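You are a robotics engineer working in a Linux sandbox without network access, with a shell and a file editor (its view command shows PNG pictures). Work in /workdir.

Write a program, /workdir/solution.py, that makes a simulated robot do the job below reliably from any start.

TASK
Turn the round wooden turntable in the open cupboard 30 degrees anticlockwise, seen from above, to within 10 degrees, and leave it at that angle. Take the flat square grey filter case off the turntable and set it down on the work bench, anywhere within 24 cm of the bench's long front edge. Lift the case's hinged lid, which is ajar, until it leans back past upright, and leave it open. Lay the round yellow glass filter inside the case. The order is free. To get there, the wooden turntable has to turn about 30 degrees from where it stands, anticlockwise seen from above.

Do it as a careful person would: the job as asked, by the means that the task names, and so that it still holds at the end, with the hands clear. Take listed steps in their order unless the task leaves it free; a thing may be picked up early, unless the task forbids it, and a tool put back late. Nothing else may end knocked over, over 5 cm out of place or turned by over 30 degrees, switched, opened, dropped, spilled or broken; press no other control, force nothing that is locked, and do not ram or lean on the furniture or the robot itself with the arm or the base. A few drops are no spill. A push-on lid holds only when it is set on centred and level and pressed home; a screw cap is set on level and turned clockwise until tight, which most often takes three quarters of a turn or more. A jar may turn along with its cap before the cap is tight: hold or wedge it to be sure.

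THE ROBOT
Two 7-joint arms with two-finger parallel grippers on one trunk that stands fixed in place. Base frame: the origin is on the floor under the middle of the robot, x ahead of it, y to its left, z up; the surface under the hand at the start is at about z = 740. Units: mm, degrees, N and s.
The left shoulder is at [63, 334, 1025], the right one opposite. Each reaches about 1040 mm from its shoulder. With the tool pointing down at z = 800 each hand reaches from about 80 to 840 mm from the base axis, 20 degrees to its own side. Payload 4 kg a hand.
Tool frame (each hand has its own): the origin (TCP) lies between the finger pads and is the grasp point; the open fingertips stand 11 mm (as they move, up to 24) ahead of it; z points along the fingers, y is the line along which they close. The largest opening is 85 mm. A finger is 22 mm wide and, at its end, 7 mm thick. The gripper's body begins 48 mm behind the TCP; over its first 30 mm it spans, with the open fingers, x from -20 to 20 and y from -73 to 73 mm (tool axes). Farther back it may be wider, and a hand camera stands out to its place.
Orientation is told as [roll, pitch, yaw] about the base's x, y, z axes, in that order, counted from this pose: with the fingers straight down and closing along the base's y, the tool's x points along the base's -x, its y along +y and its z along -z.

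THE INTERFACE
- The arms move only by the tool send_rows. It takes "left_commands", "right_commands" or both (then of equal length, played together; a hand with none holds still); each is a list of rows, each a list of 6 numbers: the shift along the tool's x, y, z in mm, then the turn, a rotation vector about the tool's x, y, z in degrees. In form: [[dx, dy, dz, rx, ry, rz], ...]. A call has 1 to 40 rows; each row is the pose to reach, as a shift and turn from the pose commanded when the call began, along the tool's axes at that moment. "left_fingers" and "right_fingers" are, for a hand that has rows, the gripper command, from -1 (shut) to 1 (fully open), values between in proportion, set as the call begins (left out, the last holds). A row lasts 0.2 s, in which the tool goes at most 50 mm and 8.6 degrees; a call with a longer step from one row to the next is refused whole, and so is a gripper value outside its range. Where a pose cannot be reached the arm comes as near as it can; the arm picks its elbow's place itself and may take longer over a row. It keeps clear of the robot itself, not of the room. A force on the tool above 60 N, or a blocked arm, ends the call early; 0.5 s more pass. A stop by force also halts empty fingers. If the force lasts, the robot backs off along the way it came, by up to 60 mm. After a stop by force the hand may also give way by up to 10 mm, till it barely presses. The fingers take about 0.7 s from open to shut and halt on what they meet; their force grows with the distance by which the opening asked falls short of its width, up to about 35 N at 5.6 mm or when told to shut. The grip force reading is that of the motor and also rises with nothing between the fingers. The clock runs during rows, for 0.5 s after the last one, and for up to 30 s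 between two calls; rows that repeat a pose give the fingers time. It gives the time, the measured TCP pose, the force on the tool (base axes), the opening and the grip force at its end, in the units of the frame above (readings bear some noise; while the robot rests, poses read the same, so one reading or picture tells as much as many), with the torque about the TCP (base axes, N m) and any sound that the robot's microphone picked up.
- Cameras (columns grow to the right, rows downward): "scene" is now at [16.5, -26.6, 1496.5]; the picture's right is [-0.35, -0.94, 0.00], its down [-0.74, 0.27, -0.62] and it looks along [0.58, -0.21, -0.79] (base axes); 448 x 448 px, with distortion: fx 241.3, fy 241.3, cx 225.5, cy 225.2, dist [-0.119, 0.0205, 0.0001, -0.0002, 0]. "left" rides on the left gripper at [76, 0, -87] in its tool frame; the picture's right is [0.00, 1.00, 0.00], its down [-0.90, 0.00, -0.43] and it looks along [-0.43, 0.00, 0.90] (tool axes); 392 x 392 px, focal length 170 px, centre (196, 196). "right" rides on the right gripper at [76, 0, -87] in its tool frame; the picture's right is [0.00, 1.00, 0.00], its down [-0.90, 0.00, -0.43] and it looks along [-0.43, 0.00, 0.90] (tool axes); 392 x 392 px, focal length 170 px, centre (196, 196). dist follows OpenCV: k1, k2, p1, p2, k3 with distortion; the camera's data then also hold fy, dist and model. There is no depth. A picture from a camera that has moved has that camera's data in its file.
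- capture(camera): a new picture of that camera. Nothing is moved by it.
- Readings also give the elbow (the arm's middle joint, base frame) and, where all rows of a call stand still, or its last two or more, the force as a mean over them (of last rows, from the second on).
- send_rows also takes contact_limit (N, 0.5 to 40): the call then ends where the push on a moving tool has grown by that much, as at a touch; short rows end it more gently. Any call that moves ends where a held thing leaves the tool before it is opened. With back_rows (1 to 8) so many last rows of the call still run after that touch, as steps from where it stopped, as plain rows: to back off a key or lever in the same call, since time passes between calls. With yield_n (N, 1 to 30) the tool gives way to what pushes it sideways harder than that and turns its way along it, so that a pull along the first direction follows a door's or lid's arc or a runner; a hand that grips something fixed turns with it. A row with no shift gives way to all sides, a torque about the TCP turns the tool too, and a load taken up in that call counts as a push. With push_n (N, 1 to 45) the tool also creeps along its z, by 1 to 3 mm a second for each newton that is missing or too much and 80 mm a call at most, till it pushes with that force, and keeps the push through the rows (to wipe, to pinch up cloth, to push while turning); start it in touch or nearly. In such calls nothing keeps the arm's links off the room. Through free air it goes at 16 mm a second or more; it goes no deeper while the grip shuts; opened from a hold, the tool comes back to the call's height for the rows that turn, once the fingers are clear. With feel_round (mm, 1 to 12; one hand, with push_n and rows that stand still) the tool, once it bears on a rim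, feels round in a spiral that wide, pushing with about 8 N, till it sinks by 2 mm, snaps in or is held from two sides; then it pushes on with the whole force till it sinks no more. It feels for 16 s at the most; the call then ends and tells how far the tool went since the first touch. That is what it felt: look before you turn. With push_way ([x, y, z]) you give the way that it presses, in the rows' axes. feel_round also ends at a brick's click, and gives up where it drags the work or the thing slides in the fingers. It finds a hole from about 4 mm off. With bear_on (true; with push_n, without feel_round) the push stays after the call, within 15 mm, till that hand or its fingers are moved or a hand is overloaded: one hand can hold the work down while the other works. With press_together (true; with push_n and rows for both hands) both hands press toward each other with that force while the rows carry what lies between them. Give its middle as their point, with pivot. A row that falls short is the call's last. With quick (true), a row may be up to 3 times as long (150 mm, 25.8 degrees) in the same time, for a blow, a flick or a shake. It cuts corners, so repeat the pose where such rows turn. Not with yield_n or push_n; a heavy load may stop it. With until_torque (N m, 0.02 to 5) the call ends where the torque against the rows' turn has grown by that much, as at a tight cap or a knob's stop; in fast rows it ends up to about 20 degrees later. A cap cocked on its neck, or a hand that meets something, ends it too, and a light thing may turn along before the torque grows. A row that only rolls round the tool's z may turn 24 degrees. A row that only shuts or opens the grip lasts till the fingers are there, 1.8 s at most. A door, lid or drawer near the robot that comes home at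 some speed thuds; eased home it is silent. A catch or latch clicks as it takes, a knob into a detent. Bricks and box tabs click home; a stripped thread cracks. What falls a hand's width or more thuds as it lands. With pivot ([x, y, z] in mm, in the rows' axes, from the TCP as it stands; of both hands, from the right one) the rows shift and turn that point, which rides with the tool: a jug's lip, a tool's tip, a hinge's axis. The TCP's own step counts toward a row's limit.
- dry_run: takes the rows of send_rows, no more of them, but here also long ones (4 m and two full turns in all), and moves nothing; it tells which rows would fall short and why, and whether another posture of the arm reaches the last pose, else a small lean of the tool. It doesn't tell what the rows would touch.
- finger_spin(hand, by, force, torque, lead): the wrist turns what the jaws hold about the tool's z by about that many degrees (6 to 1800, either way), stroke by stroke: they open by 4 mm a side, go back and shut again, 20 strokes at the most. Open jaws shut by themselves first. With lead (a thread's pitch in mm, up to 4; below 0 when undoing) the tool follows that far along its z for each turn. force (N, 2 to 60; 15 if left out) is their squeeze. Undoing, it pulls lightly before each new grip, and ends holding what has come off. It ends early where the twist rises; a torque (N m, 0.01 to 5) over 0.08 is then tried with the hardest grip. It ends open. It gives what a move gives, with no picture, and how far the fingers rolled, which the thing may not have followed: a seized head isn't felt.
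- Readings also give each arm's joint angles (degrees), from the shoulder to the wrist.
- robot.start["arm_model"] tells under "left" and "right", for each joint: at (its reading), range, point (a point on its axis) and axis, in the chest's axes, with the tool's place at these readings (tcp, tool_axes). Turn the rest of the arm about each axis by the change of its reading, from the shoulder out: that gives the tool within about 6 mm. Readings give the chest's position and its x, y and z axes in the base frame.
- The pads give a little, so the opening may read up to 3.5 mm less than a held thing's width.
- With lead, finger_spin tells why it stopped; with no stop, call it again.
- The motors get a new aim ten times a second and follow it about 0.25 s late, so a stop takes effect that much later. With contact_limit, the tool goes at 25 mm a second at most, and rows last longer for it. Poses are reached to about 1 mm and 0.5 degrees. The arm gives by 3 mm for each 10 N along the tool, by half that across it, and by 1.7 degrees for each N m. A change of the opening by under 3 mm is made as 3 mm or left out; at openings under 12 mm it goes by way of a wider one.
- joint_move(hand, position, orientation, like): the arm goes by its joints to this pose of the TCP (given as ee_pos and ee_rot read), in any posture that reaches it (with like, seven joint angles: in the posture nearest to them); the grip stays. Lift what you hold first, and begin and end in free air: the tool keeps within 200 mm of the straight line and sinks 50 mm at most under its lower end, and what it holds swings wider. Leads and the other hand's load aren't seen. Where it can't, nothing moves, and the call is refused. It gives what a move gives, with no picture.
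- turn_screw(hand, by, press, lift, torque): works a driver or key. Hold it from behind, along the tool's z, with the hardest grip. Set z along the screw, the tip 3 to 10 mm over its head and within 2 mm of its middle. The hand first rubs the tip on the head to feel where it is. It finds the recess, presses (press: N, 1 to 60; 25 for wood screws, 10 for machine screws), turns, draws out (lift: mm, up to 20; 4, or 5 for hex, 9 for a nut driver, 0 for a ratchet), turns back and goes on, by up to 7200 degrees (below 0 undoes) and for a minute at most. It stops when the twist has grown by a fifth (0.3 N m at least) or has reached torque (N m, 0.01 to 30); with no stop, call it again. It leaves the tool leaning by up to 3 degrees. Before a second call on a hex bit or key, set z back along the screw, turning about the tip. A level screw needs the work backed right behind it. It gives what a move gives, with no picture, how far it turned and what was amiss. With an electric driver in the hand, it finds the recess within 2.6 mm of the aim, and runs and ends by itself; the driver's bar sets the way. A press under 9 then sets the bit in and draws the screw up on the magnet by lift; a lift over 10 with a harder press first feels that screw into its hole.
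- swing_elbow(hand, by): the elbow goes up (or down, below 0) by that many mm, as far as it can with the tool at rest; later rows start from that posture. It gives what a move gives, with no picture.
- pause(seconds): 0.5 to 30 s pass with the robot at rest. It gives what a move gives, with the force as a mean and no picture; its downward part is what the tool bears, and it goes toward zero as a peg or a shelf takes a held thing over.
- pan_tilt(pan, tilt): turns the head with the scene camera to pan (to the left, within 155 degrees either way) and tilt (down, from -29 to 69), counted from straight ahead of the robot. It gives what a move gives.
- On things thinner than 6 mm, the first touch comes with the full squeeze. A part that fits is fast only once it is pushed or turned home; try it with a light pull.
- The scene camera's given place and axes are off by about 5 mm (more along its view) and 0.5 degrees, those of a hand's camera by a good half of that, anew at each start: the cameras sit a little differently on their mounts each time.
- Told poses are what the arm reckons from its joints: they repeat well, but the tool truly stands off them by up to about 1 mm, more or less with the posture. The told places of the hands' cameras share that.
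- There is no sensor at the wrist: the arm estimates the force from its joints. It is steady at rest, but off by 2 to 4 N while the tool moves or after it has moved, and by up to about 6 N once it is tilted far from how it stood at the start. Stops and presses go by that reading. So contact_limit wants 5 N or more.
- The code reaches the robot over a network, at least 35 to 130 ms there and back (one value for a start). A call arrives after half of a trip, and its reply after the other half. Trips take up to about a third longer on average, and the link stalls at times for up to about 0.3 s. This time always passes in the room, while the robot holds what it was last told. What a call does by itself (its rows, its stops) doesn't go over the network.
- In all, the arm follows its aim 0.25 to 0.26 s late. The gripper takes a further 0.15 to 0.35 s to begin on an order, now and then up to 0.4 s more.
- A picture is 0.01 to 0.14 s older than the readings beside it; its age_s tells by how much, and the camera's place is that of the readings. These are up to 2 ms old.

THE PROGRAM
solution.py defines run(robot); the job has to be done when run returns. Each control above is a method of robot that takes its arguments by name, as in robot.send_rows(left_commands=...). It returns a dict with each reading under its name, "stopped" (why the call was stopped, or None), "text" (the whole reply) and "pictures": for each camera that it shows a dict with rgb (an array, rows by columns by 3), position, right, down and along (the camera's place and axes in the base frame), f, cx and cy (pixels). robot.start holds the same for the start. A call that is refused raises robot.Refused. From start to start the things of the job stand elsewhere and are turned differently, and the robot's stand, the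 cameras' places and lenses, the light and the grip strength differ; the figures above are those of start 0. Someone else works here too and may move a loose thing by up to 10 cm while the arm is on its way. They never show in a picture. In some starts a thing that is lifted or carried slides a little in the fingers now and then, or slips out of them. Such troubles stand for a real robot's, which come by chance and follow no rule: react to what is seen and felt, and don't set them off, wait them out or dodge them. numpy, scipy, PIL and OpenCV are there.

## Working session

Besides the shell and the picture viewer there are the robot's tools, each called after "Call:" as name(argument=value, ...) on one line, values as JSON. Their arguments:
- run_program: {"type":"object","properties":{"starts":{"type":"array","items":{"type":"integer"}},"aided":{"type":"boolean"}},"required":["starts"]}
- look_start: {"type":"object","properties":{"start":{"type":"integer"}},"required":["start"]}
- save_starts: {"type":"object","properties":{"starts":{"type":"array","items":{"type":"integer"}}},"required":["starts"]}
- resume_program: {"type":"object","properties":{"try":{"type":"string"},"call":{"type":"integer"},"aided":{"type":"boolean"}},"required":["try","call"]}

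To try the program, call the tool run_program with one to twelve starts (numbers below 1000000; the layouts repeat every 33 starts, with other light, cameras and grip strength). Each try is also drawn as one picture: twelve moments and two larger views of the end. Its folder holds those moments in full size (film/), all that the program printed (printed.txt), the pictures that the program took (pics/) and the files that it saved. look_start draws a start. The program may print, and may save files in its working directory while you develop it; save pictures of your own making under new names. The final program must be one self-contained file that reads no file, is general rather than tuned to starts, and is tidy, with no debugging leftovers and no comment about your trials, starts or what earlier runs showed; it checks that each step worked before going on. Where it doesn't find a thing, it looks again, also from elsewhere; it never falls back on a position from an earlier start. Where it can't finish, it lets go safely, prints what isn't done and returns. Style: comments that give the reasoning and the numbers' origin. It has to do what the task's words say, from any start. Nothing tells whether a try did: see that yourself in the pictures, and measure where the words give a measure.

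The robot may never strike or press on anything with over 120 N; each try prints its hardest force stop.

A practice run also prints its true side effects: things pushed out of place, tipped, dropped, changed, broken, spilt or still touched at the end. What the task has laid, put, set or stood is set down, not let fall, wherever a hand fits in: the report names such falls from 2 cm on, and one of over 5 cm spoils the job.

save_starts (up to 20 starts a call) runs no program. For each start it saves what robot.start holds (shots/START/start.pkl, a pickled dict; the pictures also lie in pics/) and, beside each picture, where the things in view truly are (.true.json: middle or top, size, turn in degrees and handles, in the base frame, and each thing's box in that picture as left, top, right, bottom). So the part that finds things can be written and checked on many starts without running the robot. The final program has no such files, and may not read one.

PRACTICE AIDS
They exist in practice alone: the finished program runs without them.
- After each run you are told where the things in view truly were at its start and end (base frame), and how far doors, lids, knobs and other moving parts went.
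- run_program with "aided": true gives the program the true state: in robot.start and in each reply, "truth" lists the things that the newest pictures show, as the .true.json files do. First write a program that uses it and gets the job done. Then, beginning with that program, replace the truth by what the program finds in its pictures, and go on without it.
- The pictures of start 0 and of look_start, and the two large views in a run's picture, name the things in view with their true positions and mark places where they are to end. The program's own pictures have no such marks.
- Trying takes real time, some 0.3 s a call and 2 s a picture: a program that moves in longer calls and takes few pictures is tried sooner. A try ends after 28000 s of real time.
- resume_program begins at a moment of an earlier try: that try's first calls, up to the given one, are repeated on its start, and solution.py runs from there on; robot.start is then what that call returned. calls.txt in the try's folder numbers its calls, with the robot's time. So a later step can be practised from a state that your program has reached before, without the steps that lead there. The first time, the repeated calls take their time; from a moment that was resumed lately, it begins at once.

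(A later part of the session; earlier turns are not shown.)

```bash
cd /workdir && sed -n 1,420p solution.py
```

```text
"""Turn the turntable, bring the filter case to the bench, open it, lay the yellow filter in.

The right arm does all the work and the left one stands aside. Where things are comes from
the pictures; the constants are the sizes of things and of the hand. Units: mm, degrees, N.
"""

import itertools
from contextlib import contextmanager, suppress
from dataclasses import dataclass, replace
from operator import itemgetter

import cv2
import numpy as np
from scipy import ndimage
from scipy.spatial.transform import Rotation

# ---------------------------------------------------------------------------------------
# What the task asks
# ---------------------------------------------------------------------------------------

TURN_GOAL = 30.0
TURN_SLACK = 4.0        # well inside the 10 degrees allowed
STRIP_DEPTH = 240.0     # the case has to stand this near to the bench's front edge
LID_GOAL = 118.0        # leaves room for the hand over the tray; the hinge stops at 125
LID_ENOUGH = 105.0      # clearly past upright

# ---------------------------------------------------------------------------------------
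# Sizes, as measured on the things and on the hand
# ---------------------------------------------------------------------------------------

BENCH_Z = 740.0                     # as given; the robot's trunk does not rise or sink
TABLE_RADIUS, TABLE_THICK = 165.0, 20.0
TABLE_OVER_BENCH = 243.0            # height of the turntable's top on the cupboard's shelf
TRAY_HALF, TRAY_HIGH, WALL = 47.0, 14.0, 3.0
HINGE = np.array([-48.0, 0.0, 15.0])    # in the case's frame, see Case
LID_LONG = 95.0
LID_AJAR, LID_DOWN = 25.0, 2.6      # down, it rests on its catch
LID_LEAST = 21.0                    # from this angle on the fingers pass under the lid
TAB_WIDE = 23.0                     # the tab stands 8 mm out from the middle of the lid's free edge
FILTER_RADIUS, FILTER_THICK = 31.5, 7.0
GLASS_RADIUS = 27.0
ON_FLOOR, ON_WALL = WALL, 11.0      # the filter's height in the tray, and propped on the tray's wall
PAD_HALF = 11.0                     # half the width of a finger
FULL_GAP = 85.0

X, Y, UP = np.eye(3)
TOOL_DOWN = np.diag([-1.0, 1.0, -1.0])  # the tool's axes at roll = pitch = yaw = 0


class Trouble(Exception):
    """A step did not work; the text says what was seen or felt."""


class NoRoom(Trouble):
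    """A move was not begun, since it would come too near to something."""

    def __str__(self):
        return "there is no free way for the arm"


# ---------------------------------------------------------------------------------------
# Geometry
# ---------------------------------------------------------------------------------------

def norm(v):
    return np.linalg.norm(v, axis=-1)


def unit(v):
    v = np.asarray(v, float)
    return v / np.maximum(norm(v), 1e-9)[..., None]


def wrap(angle, period=360.0):
    return (angle + period / 2) % period - period / 2


def heading(azimuth):
    a = np.radians(azimuth)
    return np.stack([np.cos(a), np.sin(a), np.zeros_like(a)], axis=-1)


def azimuth_of(v):
    return float(np.degrees(np.arctan2(v[1], v[0])))


def spin(rotation_vector):
    return Rotation.from_rotvec(rotation_vector, degrees=True).as_matrix()


def spin_vector(matrix):
    return Rotation.from_matrix(matrix).as_rotvec(degrees=True)


@dataclass(frozen=True)
class Pose:
    """A frame: its origin p and its axes as the columns of R."""
    p: np.ndarray
    R: np.ndarray

    def __matmul__(self, other):
        return Pose(self.p + self.R @ other.p, self.R @ other.R)

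    def inverse(self):
        return Pose(-self.R.T @ self.p, self.R.T)

    def place(self, points):
        return np.asarray(points, float) @ self.R.T + self.p

    def local(self, points):
        return (points - self.p) @ self.R

    def shifted(self, by):
        return Pose(self.p + by, self.R)

    def backed(self, distance, ceiling=np.inf):
        """Moved back along its own z, though to no greater height than the ceiling."""
        return Pose(np.minimum(self.p - distance * self.R[:, 2], [np.inf, np.inf, ceiling]), self.R)

    def turned(self, rotation_vector, about):
        turn = spin(rotation_vector)
        return Pose(about + turn @ (self.p - about), turn @ self.R)


def upright(p, azimuth):
    return Pose(np.asarray(p, float), spin(azimuth * UP))


def pointing(p, azimuth, dip, roll=0.0):
    """The tool with its fingers toward an azimuth, dipping; at roll 0 the camera is on top."""
    return Pose(np.asarray(p, float),
                spin(azimuth * UP) @ spin((dip - 270.0) * Y) @ spin((roll + 180.0) * UP))


def subdivided(poses, step, turn_step):
    """The poses after the first, with straight moves between them cut into short ones."""
    fine = []
    for a, b in zip(poses, poses[1:]):
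        turn = spin_vector(b.R @ a.R.T)
        count = int(np.ceil(max(norm(b.p - a.p) / step, norm(turn) / turn_step, 1)))
        fine += [Pose(a.p + s * (b.p - a.p), spin(s * turn) @ a.R)
                 for s in np.arange(1, count + 1) / count]
    return fine


def arc(pose, axis, about, angle):
    """Poses on a circle about an axis; chords of 3 degrees stay within 0.1 mm of it."""
    count = int(np.ceil(max(abs(angle) / 3.0, 1)))
    return [pose.turned(axis * angle * k / count, about) for k in range(1, count + 1)]


def tip_lead(gap):
    """How far the fingertips stand ahead of the TCP.

    They swing on links 57 mm long; the offsets make that the given 11 mm open and 24 mm shut.
    """
    return np.sqrt(57.15 ** 2 - (gap / 2 - 4.9) ** 2) - 32.5


@dataclass(frozen=True)
class Case:
    """The filter case. Its frame: middle of the underside, x from the hinge to the tab."""
    pose: Pose
    lid: float

    @property
    def facing(self):
        return azimuth_of(self.pose.R[:, 0])

    @property
    def upturned(self):
        return self.pose.R[2, 2] < -0.5

    @property
    def half_depth(self):
        """How far its corners reach out from its middle along the base's x."""
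        return TRAY_HALF * np.abs(self.pose.R[0, :2]).sum()

    @property
    def lid_pose(self):
        """The lid's frame: middle of the hinge, x along the lid, z out of its labelled face."""
        return self.pose @ Pose(HINGE, spin(-self.lid * Y))

    def seat(self, place):
        """How high over the bench the filter lies if its middle is at a place."""
        out = np.abs(self.pose.local(place)[:2]) - TRAY_HALF
        if out.max() < 2 - WALL - FILTER_RADIUS:        # a look is good to 2 mm
            return ON_FLOOR
        return ON_WALL if norm(np.maximum(out, 0)) < FILTER_RADIUS - WALL else 0.0


def lying_case(place, facing, lid):
    """The case as it lies on a place; with no lid angle, upside down on its lid."""
    if lid is not None:
        return Case(upright(place, facing), lid)
    lid_pose = upright(place, facing) @ Pose(HINGE * X + WALL * UP, spin(180 * X))
    return Case(lid_pose @ Pose(HINGE, spin(-LID_DOWN * Y)).inverse(), LID_DOWN)


# ---------------------------------------------------------------------------------------
# Pictures, and fitting outlines to them
# ---------------------------------------------------------------------------------------

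def blurred(image, sigma):
    return cv2.GaussianBlur(image, (0, 0), sigma)


class View:
    """A picture with its camera, which stands as told unless a better pose is given."""

    def __init__(self, picture, pose=None):
        self.rgb = np.asarray(picture["rgb"], np.float32)
        axes = np.column_stack([picture["right"], picture["down"], picture["along"]])
        self.pose = pose or Pose(np.array(picture["position"], float), spin(spin_vector(axes)))
        self.focal = np.array([picture["f"], picture.get("fy", picture["f"])])
        self.centre = np.array([picture["cx"], picture["cy"]]) - 0.5    # counted from pixel middles
        self.bend = picture.get("dist", (0.0, 0.0))[:2]
        # The colour gradient's structure tensor. Dividing by the contrast round about lets
        # a faint clean edge count nearly as much as a strong one, and wood grain less.
        level = blurred(self.rgb, 0.6)
        du, dv = (cv2.Sobel(level, cv2.CV_32F, a, 1 - a, scale=1 / 8) for a in (1, 0))
        tensor = np.stack([du * du, du * dv, dv * dv], axis=-1).mean(axis=2)
        usual = blurred(np.sqrt(tensor[..., 0] + tensor[..., 2]) + 0.02 * level.mean(axis=2), 4.0) + 0.8
        self.tensor = tensor / usual[..., None] ** 2
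        # About 0 on grey and black things, 0.2 on the bench and 0.5 on the turntable.
        self.warmth = (level[..., 0] - level[..., 2]) / (level[..., 0] + level[..., 2] + 20)

    def project(self, points):
        inside = self.pose.local(points)
        flat = inside[..., :2] / np.maximum(inside[..., 2:], 1e-3)
        r2 = np.minimum((flat ** 2).sum(axis=-1, keepdims=True), 3.0)
        return self.centre + self.focal * flat * (1 + self.bend[0] * r2 + self.bend[1] * r2 ** 2)

    def covers(self, points):
        pixels = self.project(points)
        return ((pixels > 1) & (pixels < len(self.rgb) - 2)).all(axis=-1)

    def sample(self, image, points):
        """An image's values where a 2-D array of points shows; 0 outside the picture."""
        pixels = np.clip(self.project(points), -9, 9999).astype(np.float32)
        return cv2.remap(image, pixels, None, cv2.INTER_LINEAR)

    def edge_strength(self, points, directions, blur=0.0):
        """How well the picture has an edge at each point that runs in the given direction."""
        du, dv = np.moveaxis(unit(self.project(points + directions) - self.project(points)), -1, 0)
        uu, uv, vv = np.moveaxis(self.sample(blurred(self.tensor, blur) if blur else self.tensor, points), -1, 0)
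        along = np.maximum(uu * du * du + 2 * uv * du * dv + vv * dv * dv, 0)
        return np.sqrt(np.maximum(uu + vv - along, 0)) - np.sqrt(along)


def maximise(score, start, spread, rounds=14, crowd=150):
    """Climb a score of many parameter sets at once by the cross-entropy method."""
    random = np.random.default_rng(0)
    best, shape = np.array(start, float), np.diag(np.square(spread))
    for _ in range(rounds):
        trials = random.multivariate_normal(best, shape, crowd)
        trials[0] = best
        elite = trials[np.argsort(score(trials))[-crowd // 10:]]
        shape = 0.3 * shape + 0.7 * (elite - best).T @ (elite - best) / len(elite)
        best = elite.mean(axis=0)
    return best, float(score(best[None])[0])


def strokes(corners, spacing):
    """Points along a chain of straight lines, each with its direction: shape (n, 2, 3)."""
    corners = np.asarray(corners, float)
    rows = []
    for a, b in zip(corners, corners[1:]):
        count = max(int(round(norm(b - a) / spacing)), 1)
        rows += [(a + (b - a) * (k + 0.5) / count, unit(b - a)) for k in range(count)]
    return np.array(rows)


def oblong(x0, x1, half_width, z, spacing):
    return strokes([(x0, -half_width, z), (x1, -half_width, z), (x1, half_width, z),
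                    (x0, half_width, z), (x0, -half_width, z)], spacing)


def grid(xs, ys, z):
    x, y = np.meshgrid(xs, ys, indexing="ij")
    return np.stack([x, y, np.full(x.shape, float(z))], axis=-1)


# ---------------------------------------------------------------------------------------
# Finding things
# ---------------------------------------------------------------------------------------

def camera_mount(view, tool):
    """The hand camera's pose in the tool's frame, from where it sees the open pads.

    The told place is some millimetres out, which is more than the fingers have to spare
    beside the tray's wall. Also gives how well the pads' outline fitted.
    """
    tip, root, half = tip_lead(FULL_GAP), tip_lead(FULL_GAP) - 35.4, 10.4   # as the pads show
    outline = []
    for side in (-1, 1):
        face, rubber, back = side * (FULL_GAP / 2 + np.array([0, 1.9, 7.3]))
        outline += [strokes([(half, rubber, tip), (half, rubber, root)], 2.5),
                    strokes([(half, back, tip), (half, back, root)], 2.5),
                    strokes([(half, face, tip), (-half, face, tip), (-half, face, root)], 2.5),
                    strokes([(half, face, tip), (half, back, tip)], 1.2),
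                    strokes([(half, rubber, root), (half, back, root)], 1.0)]
    outline = np.concatenate(outline)
    seen = view.pose.inverse() @ tool
    points, directions = seen.place(outline[:, 0]), outline[:, 1] @ tool.R.T

    def score(x, blur=0.0):     # x: shift along the camera's axes, roll about its view
        moved = points @ spin(x[:, 3:] * UP).transpose(0, 2, 1) + x[:, None, :3]
        return view.edge_strength(view.pose.place(moved), directions, blur).mean(axis=1)

    rough, _ = maximise(lambda x: score(x, 1.5), np.zeros(4), [4, 4, 4, 0.1], rounds=8, crowd=1000)
    x, fit = maximise(score, rough, [0.6, 0.6, 0.6, 0.3])
    return (Pose(x[:3], spin(x[3] * UP)) @ seen).inverse(), fit


def hidden(points, eye, low, high):
    """Which points a box hides from the eye; all in the box's frame."""
    toward = eye - points + 1e-9
    a, b = (np.add(low, 0.2) - points) / toward, (np.subtract(high, 0.2) - points) / toward
    return np.maximum(np.minimum(a, b).max(axis=-1), 0) < np.maximum(a, b).min(axis=-1)


def case_outline(case, view, spacing):
    """The case's edges that a view shows.

    Gives points with directions (in the tray's or the lid's frame), which of them belong to
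    the lid, and their shares of the outline's length in the picture. The sizes are those
    that show in pictures: the rim is too thin for two edges and counts as one.
    """
    outer, rim, front, top, under = 46.8, 45.2, 94.3, 1.75, -1.25
    tray = np.r_[oblong(-rim, rim, rim, TRAY_HIGH, spacing), oblong(-outer, outer, outer, 0, spacing)]
    label = oblong(30.0, 61.3, 34.4, top, spacing)
    tab = strokes([(front, -11.5, top), (102, -11.5, top), (102, 11.5, top), (front, 11.5, top)], spacing)
    outline = np.r_[tray, oblong(-0.5, front, outer, top, spacing),
                    oblong(-0.5, front, outer, under, spacing), label, tab]
    on_lid = np.arange(len(outline)) >= len(tray)
    blocks = [(case.lid_pose, (-0.5, -outer, under), (front, outer, top)),
              (case.pose, (-outer, -outer, 0), (outer, outer, WALL))]
    blocks += [(case.pose @ upright([0, 0, 0], side), (rim, -outer, 0), (outer, outer, TRAY_HIGH))
               for side in (0, 90, 180, 270)]
    (points,), (directions,) = place_outline(outline, on_lid, case, np.zeros((1, 4)))
    shown = ~np.any([hidden(frame.local(points), frame.local(view.pose.p), *corners)
                     for frame, *corners in blocks], axis=0)
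    outline, on_lid, points, directions = outline[shown], on_lid[shown], points[shown], directions[shown]
    # Edges that fall on each other in the picture, as those of a lid seen edge-on, count once.
    pixels = view.project(points) @ [1, 1j]
    pieces = spacing * (view.project(points + directions) @ [1, 1j] - pixels) + 1e-6
    apart = (pixels[:, None] - pixels) / pieces         # along and across each piece, in its lengths
    overlap = np.maximum(1 - np.abs(apart.real), 0) * np.exp(-(apart.imag * np.abs(pieces) / 1.7) ** 2)
    pictured = view.covers(points)                      # up to 40 % may lie outside the picture
    length = pictured * np.abs(pieces) / overlap.sum(axis=1)
    return outline, on_lid, length / (length.sum() + 1e-6) * min(pictured.mean() / 0.6, 1)


def place_outline(outline, on_lid, case, changes):
    """An outline in the base frame for many changes of the case: in x, y, facing and lid angle."""
    tray = spin(changes[:, 2:3] * UP) @ case.pose.R
    lid = tray @ spin(-(case.lid + changes[:, 3:]) * Y)
    flat = outline.reshape(-1, 3)
    both = np.where(np.repeat(on_lid, 2)[:, None], flat @ lid.transpose(0, 2, 1), flat @ tray.transpose(0, 2, 1))
    origin = (case.pose.p + changes[:, :2] @ [X, Y])[:, None] + on_lid[:, None] * (tray @ HINGE)[:, None]
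    return both[:, ::2] + origin, both[:, 1::2]


def fit_case(view, case, reach=3.0):
    """The case's pose near a guess (some `reach` mm and degrees off), and how well it fits."""
    spread = reach * np.array([1, 1, 1, not case.upturned]) + 1e-6
    for blur, spacing, share in ((1.2, 7.0, 1.0), (0.0, 3.5, 0.3)):
        outline, on_lid, weight = case_outline(case, view, spacing)

        def score(changes, cap=np.inf):
            strength = view.edge_strength(*place_outline(outline, on_lid, case, changes), blur)
            return np.minimum(strength, cap) @ weight

        x, _ = maximise(score, np.zeros(4), share * spread, rounds=12, crowd=200)
        fit = score(x[None], cap=1.0)[0]    # a few strong edges must not make up for missing ones
        case = Case(case.pose.turned(x[2] * UP, case.pose.p).shifted(x[:2] @ [X, Y]), case.lid + x[3])
    return case, fit


def search_case(view, places, lids, expected=None):
    """The best fit of the case as expected, or lying at one of the places and facing any way."""
    middle = places.mean(axis=0)
    shifts = (places - middle)[:, None]
    wood = max(np.percentile(view.sample(view.warmth, places[None]), 70), 0.1)
    grey = np.clip(3 - 3.5 * view.warmth / wood, 0, 1)
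    border = oblong(-38, 38, 38, 0, 25)[:, 0]       # clear of the edges, and of a filter in the tray

    def greyness(case, shifts):
        parts = case.pose.place(border + WALL * UP), case.lid_pose.place(border + TRAY_HALF * X)
        return np.array([view.sample(grey, points + shifts).mean(axis=1) for points in parts])

    def best_place(facing, lid):
        case = lying_case(middle, facing, lid)
        outline, on_lid, weight = case_outline(case, view, 20.0)
        points, directions = place_outline(outline, on_lid, case, np.zeros((1, 4)))
        score = (np.minimum(view.edge_strength(points + shifts, directions, 1.2), 1.0) @ weight
                 + 0.4 * greyness(case, shifts).mean(axis=0))
        return lying_case(places[score.argmax()], facing, lid), score.max()

    guesses, found = [expected] if expected else [], []
    for lid in lids:
        ranked = sorted((best_place(facing, lid) for facing in range(0, 360, 8)), key=itemgetter(1))
        guesses += [case for case, _ in ranked[-max(8 // len(lids), 3):]]
    for case, fit in (fit_case(view, guess, 4.0) for guess in guesses):
        possible = norm((places - case.pose.p)[:, :2]).min() < 12 and -5 < case.lid < 130
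        # Edges round bare wood are no case, however well they fit. A true tray is over 0.9 grey;
        # of a true lid, three quarters may lie outside the picture.
        grey_tray, grey_lid = greyness(case, np.zeros((1, 1, 3)))[:, 0]
        found.append((case, possible * fit * min(1, 0.2 + grey_tray, 0.8 + grey_lid)))
    # An open tray by itself passes for a shut case, so a fit that also explains a raised lid goes first.
    return max(found, key=lambda pair: pair[1] + 0.001 * min(pair[0].lid, 60))


def fit_turntable(view, guess, reach):
    """The middle of the turntable's top near a guess, and how well its outline fits."""
    around, rounding = np.arange(0, 360, 3.0), 2.0
    core = guess + (TABLE_RADIUS - rounding) * heading(around) - TABLE_THICK / 2 * UP
    directions = heading(around + 90)
    # The outline is where lines of sight graze the rounded rim: on top behind, below in front.
```

```bash
cd /workdir && sed -n 420,850p solution.py
```

```text
    # The outline is where lines of sight graze the rounded rim: on top behind, below in front.
    outward = unit(np.cross(core - view.pose.p, directions))
    rim = core + rounding * outward + (TABLE_THICK / 2 - rounding) * np.sign(outward) * UP

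    def score(x, blur=0.0):
        points = rim + np.c_[x, 0 * x[:, 0]][:, None]
        within, without = (view.sample(view.warmth, points + out * heading(around)) for out in (-8, 8))
        return (view.edge_strength(points, directions, blur) + 3 * np.minimum(within - without, 0.25)).mean(axis=1)

    rough, _ = maximise(lambda x: score(x, 1.0), [0, 0], [reach, reach], rounds=6, crowd=1000)
    x, fit = maximise(score, rough, [1.5, 1.5], rounds=8)
    return guess + [*x, 0], fit


def find_turntable(view):
    """The turntable anywhere at its height: a disc of its size, warmer in colour than all else."""
    places = grid(np.arange(400, 1300, 10), np.arange(-800, 800, 10), BENCH_Z + TABLE_OVER_BENCH)
    wood = np.clip(view.sample(view.warmth, places) - 0.35, 0, 0.15)     # midway from bench to turntable
    disc = cv2.getStructuringElement(cv2.MORPH_ELLIPSE, (33, 33)).astype(np.float32)    # in cells of 10 mm
    return fit_turntable(view, places.reshape(-1, 3)[cv2.filter2D(wood, -1, disc).argmax()], 35)


def grain_direction(view, top, case=None):
    """The azimuth of the turntable's grain, which tells how far it has turned, and how clearly it shows."""
    steps = np.arange(-150.0, 150.0, 1.5)
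    places = top + grid(steps, steps, 0)
    wood = np.log(view.sample(view.rgb[..., :2].sum(axis=2), places) + 20)
    bare = norm(places - top) < 140
    if case:    # tray and lid, each with a margin of about a centimetre
        for frame, half, high in ((case.pose, 55, 20), (case.lid_pose @ upright(TRAY_HALF * X, 0), 60, 5)):
            bare &= ~hidden(frame.local(places), frame.local(view.pose.p), (-half, -half, -5), (half, half, high))
    streaks = np.clip(wood - blurred(wood, 5), -0.1, 0.1)[bare]
    # Summed along the right direction the streaks add up; along any other they cancel.
    azimuths = np.arange(0, 180, 0.5)
    across = (places - top)[bare] @ heading(azimuths + 90).T
    power = [(np.bincount(((row + 150) / 2).astype(int), streaks) ** 2).sum() for row in across.T]
    power = ndimage.gaussian_filter1d(power, 1.5, mode="wrap")
    return azimuths[power.argmax()], power.max() / np.median(power)


def find_filter(view, near, reach):
    """Where the filter lies within reach of a place, at that place's height.

    Also gives the match, up to 1, with a yellow disc that has nothing yellow round it.
    """
    cell = max(1.0, reach / 150)
    steps, span = np.arange(-reach - 40, reach + 40, cell), np.arange(-(38 // cell), 38 // cell + 1) * cell
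    places = near + grid(steps, steps, 0)
    _, green, blue = np.moveaxis(blurred(view.rgb, 0.8), -1, 0)
    yellow = (green - blue) / (green + blue + 10)       # bench 0.1 to 0.2, glass over 0.5
    yellow = view.sample(np.clip((yellow - 0.25) / 0.15, 0, 1), places)
    radius = norm(grid(span, span, 0))
    glass, round_it = radius < GLASS_RADIUS, (radius >= GLASS_RADIUS) & (radius < 38)
    match = cv2.filter2D(yellow, -1, glass / glass.sum() - round_it / round_it.sum())
    return places.reshape(-1, 3)[blurred(match, 2).argmax()], float(match.max())


def find_bench_edge(view):
    """The x of the bench's front edge: the farthest line across the front with dark beyond it.

    The floor may be as light as the bench, but the robot's dark base lies behind at least an
    eighth of the edge. So the edge scores over 1, and joints between planks under 0.1.
    """
    xs = np.arange(100.0, 420.0, 2.0)
    places, light = grid(xs, np.arange(-300, 300, 5), BENCH_Z), np.log(view.rgb.mean(axis=2) + 5)
    drop = view.sample(light, places + 4 * X) - view.sample(light, places - 4 * X)
    line = view.edge_strength(places, Y).mean(axis=1) * np.percentile(drop, 88, axis=1)
    peaks = xs[(line > 0.3) & (line == ndimage.maximum_filter1d(line, 7))]
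    return peaks[-1] if len(peaks) else None


def bare_bench(view, places):
    """Which places have the bench's wood behind them; shadows on it keep its hue."""
    front = grid(np.arange(260, 500, 10), np.arange(-500, 500, 10), BENCH_Z)
    front = front[view.covers(front)][None]     # most of this is bare, so it tells the wood's colour
    warm, light = blurred(view.warmth, 0.8), blurred(view.rgb.mean(axis=2), 1.0)
    wood = ((warm > 0.4 * np.median(view.sample(warm, front)))
            & (light > 0.3 * np.median(view.sample(light, front))))
    # Shiny things mirror the wood in streaks; shrinking the wood by 3 pixels wipes those out.
    return view.sample(ndimage.binary_erosion(wood, iterations=3).astype(np.float32), places) > 0.5


# ---------------------------------------------------------------------------------------
# The room, as distances to what the arm must not touch
# ---------------------------------------------------------------------------------------

def box(pose, low, high):
    """A solid as a function: the distance of points from a box, negative inside."""
    middle, half = (np.add(high, low)) / 2, np.subtract(high, low) / 2

    def distance(points):
        over = np.abs(pose.local(points) - middle) - half
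        return norm(np.maximum(over, 0)) + np.minimum(over.max(axis=-1), 0)
    return distance


def drum(top, radius, height):
    def distance(points):
        out = norm(points[..., :2] - top[:2]) - radius
        over = np.abs(points[..., 2] - top[2] + height / 2) - height / 2
        return np.hypot(np.maximum(out, 0), np.maximum(over, 0)) + np.minimum(np.maximum(out, over), 0)
    return distance


def rod(a, b, radius):
    def distance(points):
        along = np.clip((points - a) @ (b - a) / ((b - a) @ (b - a)), 0, 1)
        return norm(points - a - along[..., None] * (b - a)) - radius
    return distance


def cupboard_solids(frame):
    """The cupboard round the middle of the turntable's top, x pointing into it.

    Its sizes were read off pictures and rounded outward.
    """
    door = frame @ upright([-125, -155, 0], 218)
    return [box(frame, (-140, 175, -243), (300, 700, 250)),     # the shut left half
            box(frame, (-140, -210, -243), (300, -145, 250)),   # right side
            box(frame, (-150, -220, 205), (300, 700, 250)),     # top
            box(frame, (-80, -220, 250), (300, 700, 500)),      # what stands on it
            box(frame, (-95, -210, -243), (300, 700, -33)),     # shelf and what is under it
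            box(frame, (-140, -210, -243), (300, 700, -190)),   # sill
            box(frame, (-185, 225, -170), (-140, 255, -20)),    # handle of the shut door
            box(door, (0, -15, -243), (370, 60, 225))]          # the open door


def case_solids(case):
    return [box(case.pose, (-TRAY_HALF, -TRAY_HALF, 0), (TRAY_HALF, TRAY_HALF, TRAY_HIGH)),
            box(case.lid_pose, (0, -TRAY_HALF, -2), (LID_LONG + 8, TRAY_HALF, 2))]


def clutter_solid(views, low, high, filter_place):
    """What else stands on the bench: all space between two corners that no view sees through."""
    cell = 8.0
    cells = np.stack(np.meshgrid(*map(np.arange, low, high, [cell] * 3), indexing="ij"), axis=-1)
    free = np.any([bare_bench(view, cells.reshape(len(cells), -1, 3)) for view in views], axis=0)
    free = free.reshape(cells.shape[:3]) | (norm((cells - filter_place)[..., :2]) < FILTER_RADIUS + 12)
    # Nothing floats, though a lens overhangs its foot by up to two cells.
    free |= ndimage.minimum_filter(np.logical_or.accumulate(free, axis=2), size=(5, 5, 1))
    field = ndimage.distance_transform_edt(free, sampling=cell)

    def distance(points):
        within = np.clip(points, low, high)
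        index = np.moveaxis((within - low) / cell, -1, 0)
        return np.hypot(ndimage.map_coordinates(field, index, order=1, mode="nearest"),
                        norm(points - within)) - cell / 2
    return distance


class Room(dict):
    """Lists of solids by name."""

    def distance(self, points, names=None):
        nearest = np.full(points.shape[:-1], 1e3)
        for name in self if names is None else names:
            for solid in self.get(name, ()):
                nearest = np.minimum(nearest, solid(points))
        return nearest

    @contextmanager
    def without(self, name):
        """For plans in which that thing will be elsewhere or in the hand."""
        solids = self.pop(name)
        try:
            yield
        finally:
            self[name] = solids


# ---------------------------------------------------------------------------------------
# The arm
# ---------------------------------------------------------------------------------------

class Kinematics:
    """An arm's joints from robot.start["arm_model"]; works on many postures at once."""

    def __init__(self, start, side):
        model = start["arm_model"][side]
        chest = Pose(np.array(start["chest position"]), np.array(start["chest axes"]).T)
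        self.zero = np.array(model["at"])
        self.low, self.high = np.array(model["range"]).T
        self.points = chest.place(model["point"])
        self.axes = unit(model["axis"]) @ chest.R.T
        self.tool = chest @ Pose(np.array(model["tcp"]), np.array(model["tool_axes"]).T)

    def forward(self, q):
        """TCP places, tool axes, joint places and joint axes for postures q."""
        R, shift = np.tile(np.eye(3), (len(q), 1, 1)), np.zeros((len(q), 3))
        joints, axes = [], []
        for point, axis, angle in zip(self.points, self.axes, (q - self.zero).T):
            joints.append(R @ point + shift)
            axes.append(R @ axis)
            R = R @ spin(angle[:, None] * axis)
            shift = joints[-1] - R @ point
        return R @ self.tool.p + shift, R @ self.tool.R, np.stack(joints, 1), np.stack(axes, 1)

    def toward(self, q, pose, rounds):
        """Move postures to a pose with the least joint motion, as the arm does in rows.

        Also gives what is left of the miss (mm; 1 mrad counts as 1 mm) and the Jacobian's
        least singular value, which is small where the joints would have to whip round.
        """
        for _ in range(rounds):
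            p, R, joints, axes = self.forward(q)
            miss = np.c_[(pose.p - p) / 1000, np.radians(spin_vector(pose.R @ R.transpose(0, 2, 1)))]
            Jt = np.concatenate([np.cross(axes, (p[:, None] - joints) / 1000), axes], axis=2)
            JJt = Jt.transpose(0, 2, 1) @ Jt
            step = np.degrees(Jt @ np.linalg.solve(JJt + 1e-5 * np.eye(6), miss[..., None]))[..., 0]
            step /= np.maximum(1, np.abs(step).max(axis=1, keepdims=True) / 25)
            q = np.clip(q + step, self.low, self.high)
        return q, 1000 * norm(miss), np.sqrt(np.abs(np.linalg.eigvalsh(JJt)[:, 0]))


def finger_balls(gap):
    """Balls (x, y, z, radius in the tool's frame) that cover the two fingers."""
    return np.array([[0, side * (gap / 2 + out), tip_lead(gap) - back, radius]
                     for side in (-1, 1) for out, back, radius in ((3, 11, 13), (10, 42, 17))])


# The rest of the hand: knuckles, palm, motor box, camera, the wrist's sensor bar, wrist.
HAND_BALLS = np.array([[0, 46, -62, 25], [0, -46, -62, 25], [0, 0, -85, 38], [-38, 0, -101, 24],
                       [79, 0, -100, 24], [55, 22, -152, 27], [55, -22, -152, 27]]
                      + [[0, 0, z, 47] for z in (-140, -185, -230, -275, -320)], float)
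LINK_RADIUS = 52.0
NO_LOAD = np.zeros((0, 4))
# A posture high over the bench with the wrist nearly straight, so that the forearm twists freely.
RAISED = np.array([0, 8, 0, 130, 0, 15, 0], float)


@dataclass
class Plan:
    """A way for the tool, the posture and opening to begin it with, and the room to spare."""
    way: list
    posture: np.ndarray
    gap: float
    spare: float


class Arm:
    """One arm: readings, plans that keep clear of the room, and moves."""

    def __init__(self, robot, side, room):
        self.robot, self.side, self.room = robot, side, room
        self.kinematics = Kinematics(robot.start, side)
        self.reading = robot.start
        self.random = np.random.default_rng(0)

    @property
    def pose(self):
        turn = Rotation.from_euler("xyz", self.reading[self.side + "_ee_rot"], degrees=True)
        return Pose(np.array(self.reading[self.side + "_ee_pos"], float), turn.as_matrix() @ TOOL_DOWN)

    @property
    def posture(self):
        return np.array(self.reading[self.side + "_joint angles"], float)

    @property
    def gap(self):
        return self.reading[self.side + "_finger_gap"]

    def solids(self):
        """This arm as an obstacle for the other one."""
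        p, _, joints, _ = self.kinematics.forward(self.posture[None])
        chain = [*joints[0, [0, 1, 3, 5]], p[0]]
        return [rod(a, b, 90) for a, b in zip(chain, chain[1:])]

    # ----- planning

    def hand_clearance(self, p, R, gap, touching, load):
        """Least distance of hand and load from the room; fingers and load may be at `touching`."""
        def distance(balls, names):
            centres = balls[:, :3] @ R.transpose(0, 2, 1) + p[:, None]
            return (self.room.distance(centres, names) - balls[:, 3]).min(axis=1)

        return np.minimum(distance(HAND_BALLS, self.room),
                          distance(np.r_[finger_balls(gap), load], set(self.room) - set(touching)))

    def clearance(self, q, gap, touching=(), load=NO_LOAD):
        """The same for the whole arm in some postures."""
        p, R, joints, _ = self.kinematics.forward(q)
        shoulder, elbow, wrist = joints[:, 1], joints[:, 3], joints[:, 5]
        links = np.stack([shoulder + s * (elbow - shoulder) for s in (0.6, 0.8, 1.0)]
                         + [elbow + s * (wrist - elbow) for s in (0.2, 0.4, 0.6, 0.8)], axis=1)
        return np.minimum(self.room.distance(links).min(axis=1) - LINK_RADIUS,
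                          self.hand_clearance(p, R, gap, touching, load))

    def forecast(self, q, way, gap, touching, load):
        """Those of some postures from which rows can follow a way, with their room and comfort."""
        kin, first = self.kinematics, q
        spare, comfort = np.full(len(q), 1e3), np.zeros(len(q))
        poses = [way[0]] + subdivided(way, 25, 8)
        for pose in poses:
            if not len(q):
                break
            q, miss, agility = kin.toward(q, pose, 3)
            # The real joints stray a few degrees from this forecast, hence the 6 degrees.
            to_stop = np.minimum(q - kin.low, kin.high - q).min(axis=1) - 6
            freedom = np.minimum(2 * to_stop, 600 * (agility - 0.04))
            spare = np.min([spare, self.clearance(q, gap, touching, load), freedom], axis=0)
            # With the wrist straight, small turns of the tool swing the whole arm.
            comfort += np.minimum(np.minimum(freedom, 1.5 * np.abs(q[:, 5])), 60) / len(poses)
            keep = (miss < 3) & (spare > 0)
            q, first, spare, comfort = q[keep], first[keep], spare[keep], comfort[keep]
        return first, spare, comfort

    def can_follow(self, way, touching, load):
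        """Whether rows can follow a way from the present posture."""
        return len(self.forecast(self.posture[None], [self.pose, *way], self.gap, touching, load)[0]) > 0

    def try_way(self, way, gap, touching, load):
        """The plan with the best posture for a way; None if there is none."""
        kin, places, axes = self.kinematics, np.array([pose.p for pose in way]), np.array([pose.R for pose in way])
        if self.hand_clearance(places, axes, gap, touching, load).min() <= 0:
            return None
        q = np.r_[self.posture + self.random.normal(0, 25, (60, 7)) * np.linspace(0, 1, 60)[:, None],
                  self.random.uniform(0.8 * kin.low, 0.8 * kin.high, (180, 7))]
        q = kin.toward(q, way[0], 25)[0]
        # The shoulder bent the other way gives the same shapes of the arm, after a long swing.
        q, spare, comfort = self.forecast(q[q[:, 1] > 0], way, gap, touching, load)
        if not len(q):
            return None
        # Room counts most; then a high elbow and a short trip from the present posture.
        elbow = kin.forward(q)[2][:, 3, 2]
        best = np.argmax(np.minimum(spare, 30) + 0.3 * comfort + 0.03 * elbow - 0.06 * norm(q - self.posture))
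        return Plan(way, q[best], gap, float(spare[best]))

    def plan(self, ways, gap, touching=(), load=NO_LOAD, enough=15.0):
        """The first of some ways that has enough room, else the roomiest; None if none will do."""
        best = None
        for way in ways:
            plan = self.try_way(way, gap, touching, load)
            if plan and (best is None or plan.spare > best.spare):
                best = plan
                if best.spare >= enough:
                    break
        return best

    def route(self, here, goal, straight):
        """Postures that lead from one posture to another through free air, by a detour if need be."""
        kin, ends = self.kinematics, np.array([here, goal])
        (end_places, end_axes, _, _), end_room = kin.forward(ends), self.clearance(ends, self.gap)
        share = np.linspace(0, 1, 16)[:, None]
        for spread in straight * [0, 6] + [12, 20, 20, 30, 30, 30, 45, 45, 45, 45, 70, 70]:
            count = 120 if spread else 1
            vias = here + np.sort(self.random.random((count, 2, 1)), axis=1) * (goal - here)
            vias += self.random.normal(0, spread, (count, 1, 7)) + self.random.normal(0, spread / 2, vias.shape)
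            stops = np.concatenate([np.tile(here, (count, 1, 1)), np.clip(vias, kin.low + 6, kin.high - 6),
                                    np.tile(goal, (count, 1, 1))], axis=1)
            q = (stops[:, :-1, None] + share * np.diff(stops, axis=1)[:, :, None]).reshape(-1, 7)
            p, R, _, _ = kin.forward(q)
            # 30 mm of room is wanted, less only near an end that has less itself.
            wanted = np.minimum((end_room - 4 + 0.15 * norm(p[:, None] - end_places)).min(axis=1), 30)
            # joint_move may refuse a leg that tips the fingers upward.
            downward = R[:, 2, 2] < max(end_axes[0, 2, 2], 0) + 0.08
            free = (downward & (self.clearance(q, self.gap) >= wanted)).reshape(count, -1).all(axis=1)
            if free.any():
                # The shortest for the tool, which also should tip as little as it can.
                track = np.c_[p, 300 * R[:, 2]].reshape(count, -1, 6)
                length = np.where(free, norm(np.diff(track, axis=1)).sum(axis=1), np.inf)
                return list(stops[length.argmin(), 1:]) if spread else [goal]
        if here is RAISED or goal is RAISED:
            raise NoRoom
        return self.route(here, RAISED, straight) + self.route(RAISED, goal, straight)

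    # ----- moving

    def travel(self, plan):
        """Go through free air to the beginning of a plan, with the plan's opening."""
        if plan is None:
            raise NoRoom
        if abs(self.gap - plan.gap) > 1.5:
            self.grip(plan.gap)
        for straight in (True, False, False, False):    # after a leg that failed, go another way
            stops, postures = self.route(self.posture, plan.posture, straight), []
            for a, b in zip([self.posture] + stops, stops):
                # Legs of 50 degrees keep the real way close to the one that was checked.
                postures += list(np.linspace(a, b, int(np.abs(b - a).max() / 50) + 2)[1:])
            places, axes, _, _ = self.kinematics.forward(np.array(postures))
            if all(map(self.joint_move, [*map(Pose, places[:-1], axes), plan.way[0]], postures)):
                return
        raise NoRoom

    def joint_move(self, pose, like):
        """One leg by the joints; False if it is refused or ends in quite another posture."""
        turn = pose.R @ TOOL_DOWN
        yaw = azimuth_of(turn[:, 0])
        rest = spin(-yaw * UP) @ turn   # taken apart by hand, so that a level tool is no special case
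        angles = [*np.degrees([np.arctan2(-rest[1, 2], rest[1, 1]), np.arctan2(-rest[2, 0], rest[0, 0])]), yaw]
        try:
            self.reading = self.robot.joint_move(hand=self.side, position=pose.p.tolist(),
                                                 orientation=[float(a) for a in angles], like=like.tolist())
        except self.robot.Refused:
            return False
        if self.reading["stopped"]:
            raise Trouble(self.reading["stopped"])
        return np.abs(self.posture - like).max() < 25

    def feel(self, way, step=25.0, turn_step=6.0, gap=None, **options):
        """Follow a way in rows; gives the reason if the arm stopped on it, else None."""
        poses = subdivided([self.pose, *way], step, turn_step)
        if gap is not None:
            options[self.side + "_fingers"] = float(min(2 * gap / FULL_GAP - 1, 1))
        for first in range(0, len(poses), 40):
            steps = [self.pose.inverse() @ pose for pose in poses[first:first + 40]]
            options[self.side + "_commands"] = [np.r_[s.p, spin_vector(s.R)].tolist() for s in steps]
            self.reading = self.robot.send_rows(**options)
            if self.reading["stopped"]:
                return self.reading["stopped"]
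        return None

    def follow(self, way, **options):
        """Follow a way to its end, or raise Trouble."""
        stopped = self.feel(way, **options)
        if stopped or norm(self.pose.p - way[-1].p) > 8:
            raise Trouble(stopped or "the arm fell short of its aim")

    def grip(self, gap):
        self.feel([self.pose], gap=gap)

    def holds(self, width):
        """Whether the shut fingers have a thing of this width between them; the pads give 3.5 mm."""
        return max(width - 4, 1) < self.gap < width + 4

    def expect_grip(self, width, what):
        if not self.holds(width):
            raise Trouble(f"the opening reads {self.gap} mm, which is not {what}")

    def lower(self, pose):
        """Let a load down to a pose by feel; gives how far above it the load came to rest."""
        for _ in range(3):      # the first touch may be that of a drooping edge
```

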